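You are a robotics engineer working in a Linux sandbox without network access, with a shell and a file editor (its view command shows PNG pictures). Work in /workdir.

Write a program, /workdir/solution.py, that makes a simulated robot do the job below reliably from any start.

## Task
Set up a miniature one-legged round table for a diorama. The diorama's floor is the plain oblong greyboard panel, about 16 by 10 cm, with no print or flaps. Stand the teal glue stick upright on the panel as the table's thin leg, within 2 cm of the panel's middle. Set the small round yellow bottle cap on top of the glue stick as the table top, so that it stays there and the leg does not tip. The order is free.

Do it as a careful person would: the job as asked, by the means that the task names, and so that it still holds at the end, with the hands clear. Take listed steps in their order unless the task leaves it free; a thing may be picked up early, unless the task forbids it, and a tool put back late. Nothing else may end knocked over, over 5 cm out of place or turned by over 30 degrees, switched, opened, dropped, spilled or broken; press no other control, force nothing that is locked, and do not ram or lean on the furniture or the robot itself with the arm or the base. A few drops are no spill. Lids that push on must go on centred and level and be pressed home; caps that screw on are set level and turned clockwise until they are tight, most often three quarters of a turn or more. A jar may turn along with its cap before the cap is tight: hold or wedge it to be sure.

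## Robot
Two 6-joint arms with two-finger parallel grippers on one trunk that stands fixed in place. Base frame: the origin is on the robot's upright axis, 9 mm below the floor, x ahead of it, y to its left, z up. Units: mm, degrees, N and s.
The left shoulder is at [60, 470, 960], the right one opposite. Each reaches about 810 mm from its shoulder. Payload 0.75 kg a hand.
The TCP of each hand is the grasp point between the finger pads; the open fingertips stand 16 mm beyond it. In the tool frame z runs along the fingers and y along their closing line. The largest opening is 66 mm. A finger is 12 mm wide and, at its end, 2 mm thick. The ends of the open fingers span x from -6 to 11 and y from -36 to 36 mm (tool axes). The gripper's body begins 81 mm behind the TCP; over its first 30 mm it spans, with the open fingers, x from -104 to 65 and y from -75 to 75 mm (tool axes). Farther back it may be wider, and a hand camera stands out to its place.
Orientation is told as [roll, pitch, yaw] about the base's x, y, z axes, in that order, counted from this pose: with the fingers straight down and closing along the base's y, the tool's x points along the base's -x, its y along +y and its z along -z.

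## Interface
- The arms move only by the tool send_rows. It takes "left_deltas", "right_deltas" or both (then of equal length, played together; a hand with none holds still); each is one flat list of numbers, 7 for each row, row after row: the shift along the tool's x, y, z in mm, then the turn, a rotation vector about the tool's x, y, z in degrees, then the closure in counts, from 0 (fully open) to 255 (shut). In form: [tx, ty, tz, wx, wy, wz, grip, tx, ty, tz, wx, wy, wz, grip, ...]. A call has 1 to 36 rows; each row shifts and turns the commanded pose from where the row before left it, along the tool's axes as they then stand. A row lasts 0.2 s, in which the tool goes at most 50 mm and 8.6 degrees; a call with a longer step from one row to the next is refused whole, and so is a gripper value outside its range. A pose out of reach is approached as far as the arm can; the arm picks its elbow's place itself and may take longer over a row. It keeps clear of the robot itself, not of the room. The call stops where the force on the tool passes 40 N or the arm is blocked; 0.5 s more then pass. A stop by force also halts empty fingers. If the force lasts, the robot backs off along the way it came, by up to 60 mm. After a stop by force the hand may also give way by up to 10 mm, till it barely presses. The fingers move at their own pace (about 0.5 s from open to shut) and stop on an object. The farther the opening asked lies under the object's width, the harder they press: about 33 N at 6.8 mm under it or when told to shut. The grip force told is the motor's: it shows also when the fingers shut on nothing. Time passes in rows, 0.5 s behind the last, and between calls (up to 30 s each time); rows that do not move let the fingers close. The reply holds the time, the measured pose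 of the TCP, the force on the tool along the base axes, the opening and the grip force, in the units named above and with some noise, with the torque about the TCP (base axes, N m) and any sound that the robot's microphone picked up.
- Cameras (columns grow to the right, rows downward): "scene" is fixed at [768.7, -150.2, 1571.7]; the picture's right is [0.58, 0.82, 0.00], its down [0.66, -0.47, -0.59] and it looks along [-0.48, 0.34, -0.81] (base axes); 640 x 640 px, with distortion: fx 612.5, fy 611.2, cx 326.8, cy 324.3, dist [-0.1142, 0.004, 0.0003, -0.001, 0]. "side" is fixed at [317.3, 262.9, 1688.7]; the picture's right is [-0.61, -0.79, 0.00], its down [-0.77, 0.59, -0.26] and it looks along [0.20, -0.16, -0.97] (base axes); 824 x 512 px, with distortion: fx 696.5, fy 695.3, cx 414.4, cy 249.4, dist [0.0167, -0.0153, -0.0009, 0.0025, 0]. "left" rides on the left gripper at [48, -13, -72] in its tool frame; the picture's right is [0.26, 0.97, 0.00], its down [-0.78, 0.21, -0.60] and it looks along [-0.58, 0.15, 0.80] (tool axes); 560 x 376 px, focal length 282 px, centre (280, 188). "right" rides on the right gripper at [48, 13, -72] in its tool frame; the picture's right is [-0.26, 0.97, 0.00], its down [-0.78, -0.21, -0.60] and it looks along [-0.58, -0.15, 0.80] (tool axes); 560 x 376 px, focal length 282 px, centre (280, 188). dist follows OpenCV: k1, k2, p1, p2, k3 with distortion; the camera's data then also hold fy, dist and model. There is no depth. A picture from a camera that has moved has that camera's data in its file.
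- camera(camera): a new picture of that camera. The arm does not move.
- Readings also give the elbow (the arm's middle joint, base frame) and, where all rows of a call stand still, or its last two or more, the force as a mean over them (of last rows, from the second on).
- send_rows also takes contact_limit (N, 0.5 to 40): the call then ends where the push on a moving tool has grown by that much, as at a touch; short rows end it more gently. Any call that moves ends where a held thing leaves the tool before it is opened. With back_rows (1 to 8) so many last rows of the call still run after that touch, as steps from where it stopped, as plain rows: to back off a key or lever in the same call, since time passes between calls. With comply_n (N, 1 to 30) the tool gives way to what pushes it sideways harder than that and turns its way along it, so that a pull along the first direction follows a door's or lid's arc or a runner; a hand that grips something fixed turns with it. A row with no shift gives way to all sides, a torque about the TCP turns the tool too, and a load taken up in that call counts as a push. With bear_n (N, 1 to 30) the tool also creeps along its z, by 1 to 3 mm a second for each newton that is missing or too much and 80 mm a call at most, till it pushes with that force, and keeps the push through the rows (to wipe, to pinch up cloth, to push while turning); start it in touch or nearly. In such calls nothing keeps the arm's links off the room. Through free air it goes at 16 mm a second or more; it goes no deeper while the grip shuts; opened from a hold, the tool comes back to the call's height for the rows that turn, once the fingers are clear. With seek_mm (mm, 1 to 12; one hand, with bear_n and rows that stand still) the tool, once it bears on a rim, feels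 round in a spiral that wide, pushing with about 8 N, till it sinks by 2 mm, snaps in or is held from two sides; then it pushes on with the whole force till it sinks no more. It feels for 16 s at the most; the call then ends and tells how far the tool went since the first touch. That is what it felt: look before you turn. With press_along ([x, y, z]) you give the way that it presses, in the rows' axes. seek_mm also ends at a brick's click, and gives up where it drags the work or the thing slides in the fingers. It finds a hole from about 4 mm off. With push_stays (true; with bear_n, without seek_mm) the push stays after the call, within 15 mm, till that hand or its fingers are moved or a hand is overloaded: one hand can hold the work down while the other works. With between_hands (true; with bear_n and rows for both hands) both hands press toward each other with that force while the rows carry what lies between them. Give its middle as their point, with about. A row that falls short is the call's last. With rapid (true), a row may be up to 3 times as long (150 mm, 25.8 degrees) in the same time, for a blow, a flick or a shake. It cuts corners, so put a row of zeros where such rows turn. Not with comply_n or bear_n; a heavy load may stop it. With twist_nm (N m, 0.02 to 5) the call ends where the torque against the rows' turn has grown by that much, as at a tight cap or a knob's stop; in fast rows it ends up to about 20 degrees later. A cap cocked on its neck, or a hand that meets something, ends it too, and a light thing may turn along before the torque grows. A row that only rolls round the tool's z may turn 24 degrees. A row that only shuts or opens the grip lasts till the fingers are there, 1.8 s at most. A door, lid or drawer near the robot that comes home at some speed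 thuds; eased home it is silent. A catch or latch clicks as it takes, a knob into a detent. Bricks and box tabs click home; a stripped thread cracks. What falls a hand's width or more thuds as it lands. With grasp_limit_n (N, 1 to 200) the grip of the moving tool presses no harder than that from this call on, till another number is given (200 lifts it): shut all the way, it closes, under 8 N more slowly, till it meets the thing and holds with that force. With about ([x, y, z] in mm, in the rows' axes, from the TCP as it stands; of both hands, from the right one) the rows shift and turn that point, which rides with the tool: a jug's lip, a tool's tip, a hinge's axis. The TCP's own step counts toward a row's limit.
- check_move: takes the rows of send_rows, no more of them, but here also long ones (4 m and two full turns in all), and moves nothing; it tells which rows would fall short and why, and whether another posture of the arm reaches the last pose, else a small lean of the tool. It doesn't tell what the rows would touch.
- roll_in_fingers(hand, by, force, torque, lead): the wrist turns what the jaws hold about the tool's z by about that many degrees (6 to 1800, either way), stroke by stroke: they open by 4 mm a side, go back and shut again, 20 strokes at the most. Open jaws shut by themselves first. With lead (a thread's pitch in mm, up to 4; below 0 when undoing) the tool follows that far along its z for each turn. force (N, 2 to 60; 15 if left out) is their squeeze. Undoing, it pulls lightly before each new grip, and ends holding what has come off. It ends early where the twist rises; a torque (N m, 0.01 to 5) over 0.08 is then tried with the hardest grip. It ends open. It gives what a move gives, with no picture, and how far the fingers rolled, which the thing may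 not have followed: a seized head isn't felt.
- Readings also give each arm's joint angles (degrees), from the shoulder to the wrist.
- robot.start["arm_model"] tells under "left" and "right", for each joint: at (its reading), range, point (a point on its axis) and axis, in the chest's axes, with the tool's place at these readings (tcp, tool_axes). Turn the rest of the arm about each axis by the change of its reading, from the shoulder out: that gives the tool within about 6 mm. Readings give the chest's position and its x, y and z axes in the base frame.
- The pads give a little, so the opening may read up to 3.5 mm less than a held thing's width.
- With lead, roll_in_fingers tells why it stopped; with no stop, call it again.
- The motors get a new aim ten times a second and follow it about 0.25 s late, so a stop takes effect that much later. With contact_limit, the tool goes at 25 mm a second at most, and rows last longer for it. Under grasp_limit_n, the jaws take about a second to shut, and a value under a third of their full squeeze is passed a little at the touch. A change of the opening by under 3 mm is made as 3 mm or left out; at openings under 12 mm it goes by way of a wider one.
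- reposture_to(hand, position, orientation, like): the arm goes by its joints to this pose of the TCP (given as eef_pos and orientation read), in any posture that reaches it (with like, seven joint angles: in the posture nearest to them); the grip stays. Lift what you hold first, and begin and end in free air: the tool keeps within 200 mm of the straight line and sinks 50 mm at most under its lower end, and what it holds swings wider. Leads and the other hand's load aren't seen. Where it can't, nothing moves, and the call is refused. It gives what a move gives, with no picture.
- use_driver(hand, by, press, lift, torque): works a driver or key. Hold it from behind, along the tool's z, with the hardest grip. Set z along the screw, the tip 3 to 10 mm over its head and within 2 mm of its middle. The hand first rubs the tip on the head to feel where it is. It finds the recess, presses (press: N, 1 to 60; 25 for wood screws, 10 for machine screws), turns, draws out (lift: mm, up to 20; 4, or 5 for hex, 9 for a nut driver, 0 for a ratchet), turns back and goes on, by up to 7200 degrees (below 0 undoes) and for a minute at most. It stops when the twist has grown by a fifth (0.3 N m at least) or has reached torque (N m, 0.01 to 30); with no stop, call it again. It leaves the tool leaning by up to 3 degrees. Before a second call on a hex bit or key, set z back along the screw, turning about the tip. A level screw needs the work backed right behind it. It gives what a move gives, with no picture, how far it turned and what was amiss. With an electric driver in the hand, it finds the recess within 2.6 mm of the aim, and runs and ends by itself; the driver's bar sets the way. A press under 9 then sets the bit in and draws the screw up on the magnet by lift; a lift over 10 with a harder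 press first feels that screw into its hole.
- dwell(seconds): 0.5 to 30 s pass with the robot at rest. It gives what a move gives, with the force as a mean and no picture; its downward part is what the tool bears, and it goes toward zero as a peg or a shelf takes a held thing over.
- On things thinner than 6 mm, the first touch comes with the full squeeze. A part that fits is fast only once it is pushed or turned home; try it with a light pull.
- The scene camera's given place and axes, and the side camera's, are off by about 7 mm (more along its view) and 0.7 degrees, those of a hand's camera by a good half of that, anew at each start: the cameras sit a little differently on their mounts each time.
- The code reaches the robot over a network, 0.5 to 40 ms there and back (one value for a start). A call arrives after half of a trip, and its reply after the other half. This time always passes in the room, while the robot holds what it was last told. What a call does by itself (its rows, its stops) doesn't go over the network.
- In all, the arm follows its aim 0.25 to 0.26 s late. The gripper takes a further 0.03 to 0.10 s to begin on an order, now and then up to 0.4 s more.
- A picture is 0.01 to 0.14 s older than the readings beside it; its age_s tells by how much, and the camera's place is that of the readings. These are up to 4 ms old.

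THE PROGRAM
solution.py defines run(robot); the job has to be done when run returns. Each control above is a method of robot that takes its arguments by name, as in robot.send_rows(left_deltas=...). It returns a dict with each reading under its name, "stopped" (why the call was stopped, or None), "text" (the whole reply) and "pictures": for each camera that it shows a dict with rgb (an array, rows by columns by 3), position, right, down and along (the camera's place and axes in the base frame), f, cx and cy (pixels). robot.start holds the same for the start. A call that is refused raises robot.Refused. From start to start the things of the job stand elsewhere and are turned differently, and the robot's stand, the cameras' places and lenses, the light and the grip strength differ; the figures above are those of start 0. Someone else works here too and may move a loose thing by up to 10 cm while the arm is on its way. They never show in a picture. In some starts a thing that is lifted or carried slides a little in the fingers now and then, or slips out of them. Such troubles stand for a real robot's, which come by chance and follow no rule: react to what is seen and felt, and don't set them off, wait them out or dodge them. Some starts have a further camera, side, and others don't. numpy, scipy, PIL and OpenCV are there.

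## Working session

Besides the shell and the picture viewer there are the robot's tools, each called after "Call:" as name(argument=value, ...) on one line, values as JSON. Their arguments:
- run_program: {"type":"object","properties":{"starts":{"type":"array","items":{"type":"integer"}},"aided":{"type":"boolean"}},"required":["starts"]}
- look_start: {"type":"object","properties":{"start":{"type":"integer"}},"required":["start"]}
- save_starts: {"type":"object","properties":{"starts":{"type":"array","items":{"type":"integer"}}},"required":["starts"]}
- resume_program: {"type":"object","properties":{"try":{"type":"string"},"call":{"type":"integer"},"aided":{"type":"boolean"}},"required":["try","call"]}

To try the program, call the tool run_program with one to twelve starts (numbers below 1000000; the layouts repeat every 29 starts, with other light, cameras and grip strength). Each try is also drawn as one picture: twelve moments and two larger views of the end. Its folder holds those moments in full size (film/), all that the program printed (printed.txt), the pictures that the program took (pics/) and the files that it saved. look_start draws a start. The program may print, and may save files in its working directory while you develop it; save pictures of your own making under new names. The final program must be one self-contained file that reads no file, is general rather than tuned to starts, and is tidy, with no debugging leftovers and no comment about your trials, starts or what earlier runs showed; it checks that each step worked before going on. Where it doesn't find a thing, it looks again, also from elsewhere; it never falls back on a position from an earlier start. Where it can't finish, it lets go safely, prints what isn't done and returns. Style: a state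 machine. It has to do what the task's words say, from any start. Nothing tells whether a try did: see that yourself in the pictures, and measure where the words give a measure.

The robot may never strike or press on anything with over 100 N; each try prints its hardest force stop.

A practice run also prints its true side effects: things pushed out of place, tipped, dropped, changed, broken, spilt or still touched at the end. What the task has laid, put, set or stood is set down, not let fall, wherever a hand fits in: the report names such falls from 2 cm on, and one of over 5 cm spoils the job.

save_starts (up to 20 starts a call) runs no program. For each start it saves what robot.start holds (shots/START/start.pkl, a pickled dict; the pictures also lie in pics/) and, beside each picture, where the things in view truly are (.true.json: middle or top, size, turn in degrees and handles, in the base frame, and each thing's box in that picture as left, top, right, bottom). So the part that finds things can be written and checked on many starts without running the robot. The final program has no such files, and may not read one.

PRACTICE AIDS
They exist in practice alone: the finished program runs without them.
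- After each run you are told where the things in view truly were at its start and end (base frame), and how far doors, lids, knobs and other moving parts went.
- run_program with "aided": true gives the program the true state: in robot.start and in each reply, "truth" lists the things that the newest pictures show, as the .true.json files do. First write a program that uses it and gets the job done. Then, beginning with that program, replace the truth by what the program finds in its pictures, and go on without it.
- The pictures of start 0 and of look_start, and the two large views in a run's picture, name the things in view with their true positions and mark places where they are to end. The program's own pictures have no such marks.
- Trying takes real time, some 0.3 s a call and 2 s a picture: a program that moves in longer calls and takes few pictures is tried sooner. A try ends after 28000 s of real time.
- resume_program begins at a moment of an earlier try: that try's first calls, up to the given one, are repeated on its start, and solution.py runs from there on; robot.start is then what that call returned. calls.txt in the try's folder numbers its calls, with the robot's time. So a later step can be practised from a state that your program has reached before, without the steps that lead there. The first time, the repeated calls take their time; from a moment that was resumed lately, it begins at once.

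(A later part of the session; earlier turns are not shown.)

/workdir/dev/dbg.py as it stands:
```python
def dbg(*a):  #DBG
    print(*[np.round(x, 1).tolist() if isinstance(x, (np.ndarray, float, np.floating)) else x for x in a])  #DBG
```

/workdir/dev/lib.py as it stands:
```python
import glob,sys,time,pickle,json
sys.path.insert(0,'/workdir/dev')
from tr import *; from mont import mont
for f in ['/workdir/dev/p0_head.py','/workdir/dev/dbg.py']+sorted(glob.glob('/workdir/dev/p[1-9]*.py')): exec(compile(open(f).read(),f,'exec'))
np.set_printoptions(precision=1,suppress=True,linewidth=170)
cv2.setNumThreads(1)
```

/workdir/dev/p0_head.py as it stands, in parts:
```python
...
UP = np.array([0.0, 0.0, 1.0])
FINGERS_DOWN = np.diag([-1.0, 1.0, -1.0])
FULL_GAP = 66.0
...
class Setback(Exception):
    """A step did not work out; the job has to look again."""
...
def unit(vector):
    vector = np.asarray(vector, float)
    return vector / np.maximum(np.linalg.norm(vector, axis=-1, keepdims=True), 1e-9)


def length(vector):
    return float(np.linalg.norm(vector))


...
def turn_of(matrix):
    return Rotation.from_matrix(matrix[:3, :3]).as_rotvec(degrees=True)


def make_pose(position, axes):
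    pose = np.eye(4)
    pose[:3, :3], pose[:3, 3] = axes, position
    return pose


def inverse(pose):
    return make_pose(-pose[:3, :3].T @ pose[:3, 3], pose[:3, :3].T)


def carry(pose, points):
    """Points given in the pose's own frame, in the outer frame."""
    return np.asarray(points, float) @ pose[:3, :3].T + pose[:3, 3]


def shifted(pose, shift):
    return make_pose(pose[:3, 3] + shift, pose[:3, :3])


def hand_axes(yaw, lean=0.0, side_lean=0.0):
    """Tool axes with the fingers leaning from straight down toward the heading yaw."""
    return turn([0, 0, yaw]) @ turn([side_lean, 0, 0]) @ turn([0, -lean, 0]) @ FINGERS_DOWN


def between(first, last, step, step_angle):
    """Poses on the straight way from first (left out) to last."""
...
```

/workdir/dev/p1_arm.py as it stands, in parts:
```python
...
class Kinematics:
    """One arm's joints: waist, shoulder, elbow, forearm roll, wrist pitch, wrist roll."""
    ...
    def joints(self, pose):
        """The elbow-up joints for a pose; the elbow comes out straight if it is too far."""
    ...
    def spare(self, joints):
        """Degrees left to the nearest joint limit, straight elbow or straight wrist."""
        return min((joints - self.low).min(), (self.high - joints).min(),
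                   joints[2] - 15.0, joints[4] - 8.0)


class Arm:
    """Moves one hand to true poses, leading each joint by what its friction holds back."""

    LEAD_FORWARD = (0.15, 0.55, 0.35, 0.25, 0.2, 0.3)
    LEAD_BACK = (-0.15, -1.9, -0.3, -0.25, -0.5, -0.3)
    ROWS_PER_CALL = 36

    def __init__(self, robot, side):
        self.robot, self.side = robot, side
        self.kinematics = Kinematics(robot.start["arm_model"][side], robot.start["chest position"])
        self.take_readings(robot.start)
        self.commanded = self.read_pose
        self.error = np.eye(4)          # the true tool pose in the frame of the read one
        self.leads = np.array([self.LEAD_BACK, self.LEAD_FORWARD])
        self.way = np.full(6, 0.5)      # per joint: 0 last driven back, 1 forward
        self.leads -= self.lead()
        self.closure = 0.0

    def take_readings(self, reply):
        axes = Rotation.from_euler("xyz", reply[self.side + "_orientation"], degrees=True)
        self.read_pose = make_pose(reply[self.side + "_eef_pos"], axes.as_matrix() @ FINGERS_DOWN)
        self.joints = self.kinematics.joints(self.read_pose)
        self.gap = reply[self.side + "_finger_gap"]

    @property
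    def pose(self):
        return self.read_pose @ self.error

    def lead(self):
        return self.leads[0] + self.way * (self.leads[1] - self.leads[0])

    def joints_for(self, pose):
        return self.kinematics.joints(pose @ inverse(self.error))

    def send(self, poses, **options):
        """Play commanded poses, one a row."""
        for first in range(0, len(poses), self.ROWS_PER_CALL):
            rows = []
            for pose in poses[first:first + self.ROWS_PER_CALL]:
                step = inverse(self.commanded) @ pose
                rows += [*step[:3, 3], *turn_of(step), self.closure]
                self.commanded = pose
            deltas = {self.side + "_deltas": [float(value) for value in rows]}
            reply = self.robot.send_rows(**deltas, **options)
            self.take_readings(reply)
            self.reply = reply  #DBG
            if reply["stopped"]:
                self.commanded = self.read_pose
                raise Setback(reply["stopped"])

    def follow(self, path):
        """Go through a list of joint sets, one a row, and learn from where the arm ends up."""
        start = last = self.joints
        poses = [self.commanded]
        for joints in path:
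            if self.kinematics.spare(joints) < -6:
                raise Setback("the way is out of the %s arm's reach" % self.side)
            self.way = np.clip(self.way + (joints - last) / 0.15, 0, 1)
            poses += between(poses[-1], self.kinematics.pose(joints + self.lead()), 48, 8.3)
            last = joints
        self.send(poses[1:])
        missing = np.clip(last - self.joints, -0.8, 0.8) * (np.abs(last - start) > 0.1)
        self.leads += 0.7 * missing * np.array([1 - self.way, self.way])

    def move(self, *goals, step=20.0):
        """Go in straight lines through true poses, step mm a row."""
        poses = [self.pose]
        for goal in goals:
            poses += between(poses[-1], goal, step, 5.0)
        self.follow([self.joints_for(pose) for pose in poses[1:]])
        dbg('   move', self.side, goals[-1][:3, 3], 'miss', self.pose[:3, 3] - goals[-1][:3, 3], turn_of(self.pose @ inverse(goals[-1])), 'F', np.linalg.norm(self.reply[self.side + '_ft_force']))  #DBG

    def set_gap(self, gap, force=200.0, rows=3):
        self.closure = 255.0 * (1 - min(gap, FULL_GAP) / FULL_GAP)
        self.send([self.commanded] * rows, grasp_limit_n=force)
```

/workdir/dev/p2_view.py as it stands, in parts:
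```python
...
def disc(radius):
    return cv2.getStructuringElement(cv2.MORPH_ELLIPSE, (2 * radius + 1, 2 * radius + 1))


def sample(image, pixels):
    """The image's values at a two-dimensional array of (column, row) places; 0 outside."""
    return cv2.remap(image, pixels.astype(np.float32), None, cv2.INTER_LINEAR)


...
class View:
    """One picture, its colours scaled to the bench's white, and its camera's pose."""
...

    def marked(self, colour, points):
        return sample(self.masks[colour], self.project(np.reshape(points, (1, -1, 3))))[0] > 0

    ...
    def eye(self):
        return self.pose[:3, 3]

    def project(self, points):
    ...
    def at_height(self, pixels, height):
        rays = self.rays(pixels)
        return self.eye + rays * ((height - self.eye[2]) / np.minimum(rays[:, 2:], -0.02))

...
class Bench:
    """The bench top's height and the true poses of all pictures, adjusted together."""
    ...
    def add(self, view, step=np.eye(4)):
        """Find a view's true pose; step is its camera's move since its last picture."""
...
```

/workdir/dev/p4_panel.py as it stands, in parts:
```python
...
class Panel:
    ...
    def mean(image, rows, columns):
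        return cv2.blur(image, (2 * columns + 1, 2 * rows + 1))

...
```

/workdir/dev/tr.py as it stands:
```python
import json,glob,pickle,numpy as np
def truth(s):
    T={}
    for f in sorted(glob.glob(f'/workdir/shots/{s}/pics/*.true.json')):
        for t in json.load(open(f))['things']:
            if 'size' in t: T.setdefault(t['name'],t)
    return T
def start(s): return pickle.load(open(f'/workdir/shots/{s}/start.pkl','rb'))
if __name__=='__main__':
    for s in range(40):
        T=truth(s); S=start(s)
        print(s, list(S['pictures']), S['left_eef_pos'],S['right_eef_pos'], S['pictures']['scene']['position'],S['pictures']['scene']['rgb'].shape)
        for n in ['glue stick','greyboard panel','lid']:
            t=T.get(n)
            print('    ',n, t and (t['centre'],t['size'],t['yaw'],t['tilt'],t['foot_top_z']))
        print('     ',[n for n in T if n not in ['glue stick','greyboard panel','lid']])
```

View /workdir/start0/pics/000_scene.png

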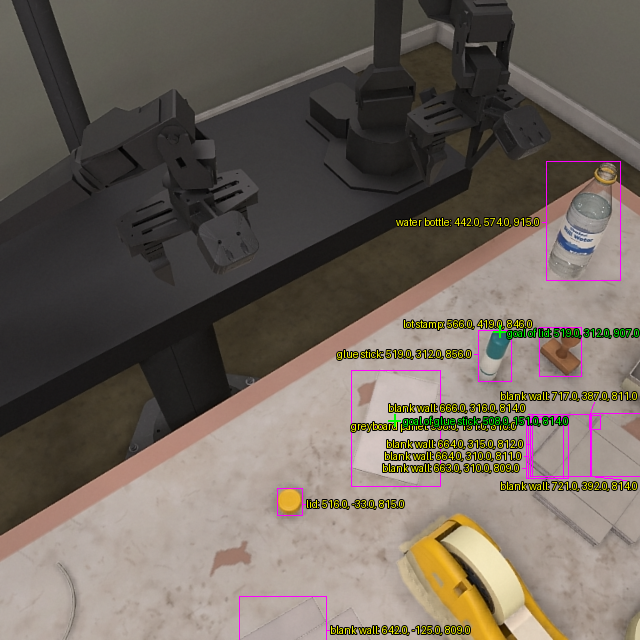

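View /workdir/start0/pics/000_side.png

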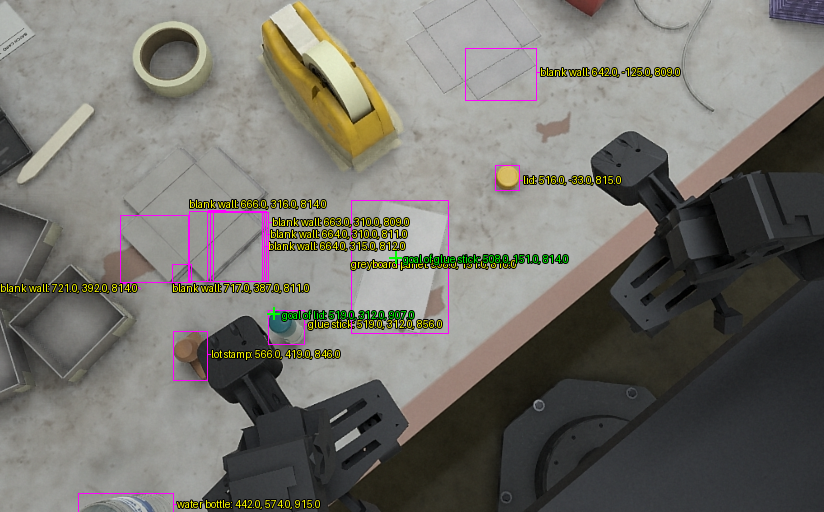

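View /workdir/start0/pics/000_right.png

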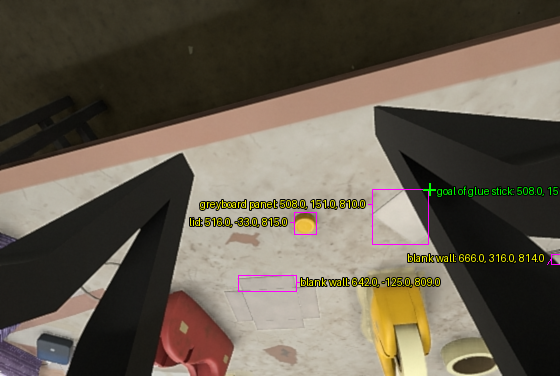

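```bash
cd /workdir && df -h . | tail -1 && export OMP_NUM_THREADS=1 && cat > dev/cov.py <<'E'
from lib import *
S=start(0); print(np.array(S['arm_model']['left']['range']))
print(np.array([[*start(s)['pictures']['scene']['position'],*start(s)['pictures']['side']['position']] for s in range(0,40,4)]))
R=type('R',(),{'start':S})
P={n:np.array([truth(s)[n]['centre'] for s in range(29)]) for n in ('lid','glue stick','greyboard panel')}
for x,y,z,yaw,lean in [(270,330,1110,45,12),(290,330,1110,35,15),(290,300,1110,35,15),(290,300,1110,30,20),(300,220,1105,0,15),(300,300,1110,40,20),(280,300,1110,35,22)]:
    seen={n:0 for n in P}
    for h,sg in (('left',1),('right',-1)):
        v=View(h,S['pictures'][h]); A=Arm(R,h); m=inverse(A.read_pose)@v.told
        fing=View('left',S['pictures']['left']).masks['dark'].copy(); fing=cv2.imread('shots/0/pics/'+[f for f in __import__('os').listdir('shots/0/pics') if f.endswith('right.png')][0]).max(2)<70
        fing[:105]=0; fing[:160,:300]=0; fing[:200,:100]=0
        if h=='left': fing=fing[:,::-1]
        T=make_pose([x,sg*y,z],hand_axes(-sg*yaw,lean)); v.pose=T@m
        for n in P: seen[n]=seen[n]+(sample(cv2.erode(np.uint8(~fing),disc(12)),v.project(P[n][None]))[0]>0)
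        tips=v.at_height(v.project(carry(T,[[8.5,33,15],[8.5,-33,15]])),800)
    print(x,y,z,yaw,lean,{n:np.bincount(seen[n],minlength=3).tolist() for n in P},tips[:,:2].ravel(),A.kinematics.joints(T))
E
python dev/cov.py
```

```text
/dev/vda        252G  1.7G   80G   3% /
[[-175.  175.]
 [-104.   70.]
 [   0.    0.]
 [   2.  178.]
 [-175.  175.]
 [-105.  126.]
 [-175.  175.]]
[[ 768.7 -150.2 1571.7  317.3  262.9 1688.7]
 [ 684.8 -553.8 1387.3  331.2  218.4 2026.1]
 [ 817.5   93.6 1542.3  551.1 -247.  2040.8]
 [ 792.4 -249.  1524.6  713.4  382.3 2018.1]
 [ 909.1  -17.5 1551.8  253.5 -124.1 2031.2]
 [ 967.2 -368.6 1778.4  428.6   26.4 1702.3]
 [ 604.9  490.7 1528.6  265.1 -140.1 1713.8]
 [ 645.8 -444.4 1524.9  435.3  105.6 1676. ]
 [1249.9  108.  1457.6  558.8  283.5 1935.9]
 [ 791.4 -373.5 1353.7  667.    35.7 1993.3]]
270 330 1110 45 12 {'lid': [0, 14, 15], 'glue stick': [3, 18, 8], 'greyboard panel': [1, 11, 17]} [ 338.5  -96.8  564.3 -322.6] [ 31.5 -15.9  96.1   2.8  88.2 -13.3]
290 330 1110 35 15 {'lid': [3, 25, 1], 'glue stick': [2, 25, 2], 'greyboard panel': [8, 19, 2]} [ 417.   -94.8  606.1 -364.9] [ 30.4 -14.9  95.8   1.2  84.1  -4.5]
290 300 1110 35 15 {'lid': [2, 22, 5], 'glue stick': [2, 24, 3], 'greyboard panel': [5, 21, 3]} [ 417.   -64.8  606.1 -334.9] [ 36.8 -11.8  93.5  -0.5  83.4   1.8]
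290 300 1110 30 20 {'lid': [6, 18, 5], 'glue stick': [1, 27, 1], 'greyboard panel': [7, 19, 3]} [ 474.9  -46.7  650.4 -350.8] [ 38.5 -14.9  96.8  -2.9  78.3   8.6]
300 220 1105 0 15 {'lid': [4, 20, 5], 'glue stick': [4, 23, 2], 'greyboard panel': [2, 16, 11]} [ 534.8 -101.6  534.8 -426.8] [ 53.    2.7  81.  -11.9  87.1  52.7]
300 300 1110 40 20 {'lid': [0, 23, 6], 'glue stick': [1, 24, 4], 'greyboard panel': [2, 21, 6]} [ 438.1  -18.4  663.8 -287.4] [ 33.9 -13.5  95.8   2.1  77.8  -6.2]
280 300 1110 35 22 {'lid': [2, 19, 8], 'glue stick': [1, 25, 3], 'greyboard panel': [1, 24, 4]} [ 457.7  -16.5  665.  -312.5] [ 38.7 -17.8  99.4  -1.4  76.5   3.7]
```

```bash
cd /workdir && python - <<'E'
s=open('dev/p1_arm.py').read()
head=s[:s.index('class Arm:')]
head=head.rstrip()+'''

    def within_reach(self, pose):
        """The pose, drawn toward the shoulder if it would stretch the elbow too far."""
        wrist = pose[:3, 3] - self.hand * pose[:3, 2] - self.shoulder
        return shifted(pose, unit(wrist) * min(0.96 * (self.upper + self.fore) - length(wrist), 0))


'''
arm='''class Arm:
    """Moves one hand to true poses, leading each joint by what sag and friction hold back."""

    USUAL_LEADS = ((-0.18, -2.3, -0.9, -0.25, -0.4, -0.6),      # while a joint turns back
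                   (0.08, -0.1, -0.35, 0.15, 0.15, 0.4))        # while it turns forward
    TIP_CORNER = np.array([8.5, 0.0, 14.7])     # midway between the corners that the camera sees
    ROWS_PER_CALL = 36

    def __init__(self, robot, side):
        self.robot, self.side = robot, side
        self.kinematics = Kinematics(robot.start["arm_model"][side], robot.start["chest position"])
        self.take_readings(robot.start)
        self.commanded = self.read_pose
        self.closure = 0.0
        self.leads = np.array(self.USUAL_LEADS)
        self.offsets = np.zeros(6)      # the true joint angles less the read ones
        self.mount = np.eye(4)          # the camera in the tool frame
        self.mount_shifts = []
        self.sighting = None            # the camera's last view, with the joints as then read

    def take_readings(self, reply):
        axes = Rotation.from_euler("xyz", reply[self.side + "_orientation"], degrees=True)
        self.read_pose = make_pose(reply[self.side + "_eef_pos"], axes.as_matrix() @ FINGERS_DOWN)
        self.joints = self.kinematics.joints(self.read_pose)
        self.posture = [float(angle) for angle in reply[self.side + "_joint angles"]]
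        self.gap = reply[self.side + "_finger_gap"]
        self.reply = reply  #DBG

    @property
    def pose(self):
        return self.kinematics.pose(self.joints + self.offsets)

    def joints_for(self, pose):
        return self.kinematics.joints(pose) - self.offsets

    def note_view(self, view):
        """Take in a new view of this hand's camera; gives the camera's move since the last."""
        step = np.eye(4)
        if self.sighting:
            step = inverse(self.sighting[0].pose) @ self.pose @ self.mount
        self.sighting = view, self.joints
        told = inverse(self.read_pose) @ view.told
        if self.gap > FULL_GAP - 3:
            rays = view.fingertips() @ told[:3, :3].T
            rays /= np.linalg.norm(rays[:, ::2], axis=1, keepdims=True)
            tips = told[:3, 3] + rays * self.gap / max(rays[1, 1] - rays[0, 1], 0.1)
            shift = self.TIP_CORNER - tips.mean(axis=0)
            if length((tips[1] - tips[0])[::2]) < 1.5 and length(shift) < 12:
                self.mount_shifts.append(shift)
            dbg('   mount', self.side, shift, length((tips[1] - tips[0])[::2]))  #DBG
        self.mount = shifted(told, np.median(self.mount_shifts or [np.zeros(3)], axis=0))
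        return step

    def correct_offsets(self):
        """Make the joint offsets agree with where the last view was truly taken from."""
        if not self.sighting:
            return
        view, joints = self.sighting
        undo = self.mount @ inverse(view.pose)

        def misfit(offsets):
            error = undo @ self.kinematics.pose(joints + offsets)
            return np.r_[error[:3, 3] / 0.02, turn_of(error) / 0.01, offsets / 2]
        self.offsets = least_squares(misfit, self.offsets, method="lm").x

    def accept(self, reply):
        self.take_readings(reply)
        if reply["stopped"]:
            self.commanded = self.read_pose
            dbg('STOP', reply['text'][:400])  #DBG
            raise Setback("the %s arm was stopped (%s)" % (self.side, reply["stopped"]))

    def rise_afresh(self, rise):
        """Go straight up to a pose given outright, so that the commanded pose is known again."""
        pose = self.kinematics.within_reach(shifted(self.read_pose, UP * rise))
        angles = Rotation.from_matrix(pose[:3, :3] @ FINGERS_DOWN).as_euler("xyz", degrees=True)
        try:
            reply = self.robot.reposture_to(hand=self.side, position=pose[:3, 3].tolist(),
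                                            orientation=angles.tolist(), like=self.posture)
        except self.robot.Refused:
            dbg('REFUSED reposture')  #DBG
            return self.send([pose])
        self.commanded = pose
        self.accept(reply)

    def send(self, poses, **options):
        """Play commanded poses, each in one row where the limits of a row allow it."""
        rows = []
        for goal in poses:
            for pose in between(self.commanded, goal, 48, 8.3):
                step = inverse(self.commanded) @ pose
                rows.append([*step[:3, 3], *turn_of(step), self.closure])
                self.commanded = pose
        for first in range(0, len(rows), self.ROWS_PER_CALL):
            deltas = np.ravel(rows[first:first + self.ROWS_PER_CALL]).tolist()
            self.accept(self.robot.send_rows(**{self.side + "_deltas": deltas}, **options))

    def follow(self, path, learn=True):
        """Go through joint sets, one a row; in free air, learn the leads from where it ends."""
        last, run = self.joints, np.zeros(6)
        lead, poses = self.kinematics.joints(self.commanded) - last, []
        for joints in path:
            if self.kinematics.spare(joints) < -6:
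                raise Setback("the way is out of the %s arm's reach" % self.side)
            step, last = joints - last, joints
            run = np.where(step * run < 0, step, run + step)
            lead += (np.choose(step > 0, self.leads) - lead) * np.clip(np.abs(step) / 0.15, 0, 1)
            poses.append(self.kinematics.pose(joints + lead))
        self.send(poses + poses[-1:])
        LAGS.append((self.side, self.joints, run, last + lead - self.joints, last - self.joints, learn))  #DBG
        for joint in np.flatnonzero((np.abs(run) > 0.4) & learn):
            self.leads[int(run[joint] > 0), joint] = (last + lead - self.joints)[joint]

    def move(self, *goals, step=25.0, learn=True):
        """Go in straight lines through true poses, step mm a row."""
        poses = [self.pose]
        for goal in goals:
            poses += between(poses[-1], goal, step, 7.0)
        self.follow([self.joints_for(pose) for pose in poses[1:]], learn)
        dbg('   move', self.side, goals[-1][:3, 3], 'miss', self.pose[:3, 3] - goals[-1][:3, 3], turn_of(self.pose @ inverse(goals[-1])), 'F', np.linalg.norm(self.reply[self.side + '_ft_force']), 'q', self.joints.round())  #DBG

    def aim_gap(self, gap):
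        """Let the fingers go to this opening along with the next move."""
        self.closure = 255.0 * (1 - min(gap, FULL_GAP) / FULL_GAP)

    def set_gap(self, gap, force=200.0):
        self.aim_gap(gap)
        self.send([self.commanded] * 4, grasp_limit_n=force)


'''
open('dev/p1_arm.py','w').write(head+arm)

s=open('dev/p2_view.py').read()
s=s.replace('''    def marked(self, colour, points):''','''    def fingertips(self):
        """The directions, in a hand camera's own axes, of the two fingers' outermost corners."""
        labels = cv2.connectedComponents(np.uint8(self.soft.max(axis=2) < 0.4))[1]
        corners = []
        for column, inward in ((5, 0.5), (-6, -0.5)):
            finger = np.bincount(labels[len(labels) // 2:, column], minlength=2)[1:].argmax() + 1
            pixels = np.r_[np.argwhere(labels == finger)[:, ::-1], [[0, 9999]]]
            corners.append(pixels[np.argmax(pixels @ [inward, -1])])
        return np.c_[(corners - self.centre) / self.focal, np.ones(2)]

    def marked(self, colour, points):''')
open('dev/p2_view.py','w').write(s)
open('dev/dbg.py','w').write('''def dbg(*a):  #DBG
    print(*[np.round(x, 1).tolist() if isinstance(x, (np.ndarray, float, np.floating)) else x for x in a])  #DBG
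LAGS, SHOTS = [], []  #DBG
''')
E
cat > dev/probe_survey.py <<'E'
def run(robot):
    import pickle, time
    arms = {s: Arm(robot, s) for s in ('left', 'right')}
    bench = Bench(800.)
    names = [n for n in ('scene', 'left', 'right', 'side') if n in robot.start['pictures']]
    def take(n, reply):
        t = time.time()
        v = View(n, reply['pictures'][n])
        bench.add(v, arms[n].note_view(v) if n in arms else np.eye(4))
        for a in arms.values(): a.correct_offsets()
        SHOTS.append((v, reply['pictures'][n], reply.get('truth')))
        dbg('view', n, v.tied, v.info, bench.height, arms[n].offsets if n in arms else '', time.time() - t)
    for n in names: take(n, robot.start)
    for s, sg in (('left', 1), ('right', -1)):
        a = arms[s]
        a.rise_afresh(max(1120 - a.read_pose[2, 3], 10))
    for s, sg in (('left', 1), ('right', -1)):
        arms[s].move(make_pose([290, sg * 320, 1110], hand_axes(-sg * 45, 17)), step=35)
    for n in names: take(n, robot.camera(camera=n))
    pickle.dump(dict(height=bench.height, lags=LAGS, shots=[(v.name, p, v.pose, v.tied, t) for v, p, t in SHOTS]), open('log.pkl', 'wb'))
E
cat dev/p0_head.py dev/dbg.py dev/p1_arm.py dev/p2_view.py dev/probe_survey.py > solution.py
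export OMP_NUM_THREADS=1; cd dev; python - <<'E'
from lib import *
P=np.array([[*start(s)['left_eef_pos'],*start(s)['right_eef_pos']] for s in range(40)])
print(P.min(0),P.max(0),(P[:,1]-P[:,4]).min()); print(np.sort(P[:,1]),np.sort(P[:,4]))
import lib; lib.dbg=lambda *a:0
for h in ('left','right'):
    R=[]
    for s in range(40):
        S=start(s); A=Arm(type('R',(),{'start':S}),h); A.note_view(View(h,S['pictures'][h])); R+=A.mount_shifts
    print(len(R),np.mean(R,0),np.std(R,0))
E
```

```text
[ 267.6   10.4  968.   266.8 -349.6  964.6] [ 436.2  748.7 1132.9  377.5   14.9 1083.7] 228.6
[ 10.4  33.4 101.8 103.7 112.2 122.4 123.4 124.3 128.7 132.2 143.3 169.7 171.4 195.4 198.6 204.3 217.7 220.  223.  236.3 236.3 236.4 241.6 276.6 278.3 300.  309.3 318.5
 319.5 320.7 329.9 337.8 404.7 423.2 629.7 666.8 693.9 694.3 700.9 748.7] [-349.6 -304.3 -303.2 -221.  -215.2 -210.3 -192.9 -179.3 -167.5 -166.4 -159.  -155.3 -148.  -144.8 -141.9 -131.8 -126.7 -115.  -114.  -107.5 -107.4 -104.3 -101.2  -92.2
  -77.6  -71.5  -70.1  -67.9  -63.5  -56.   -50.5  -40.9  -36.4  -24.5  -10.   -10.     1.4    7.4   10.7   14.9]
30 [0.4 0.4 0.7] [2.9 2.5 3.9]
35 [-0.5  0.5 -0.1] [3.1 2.7 3.3]
```

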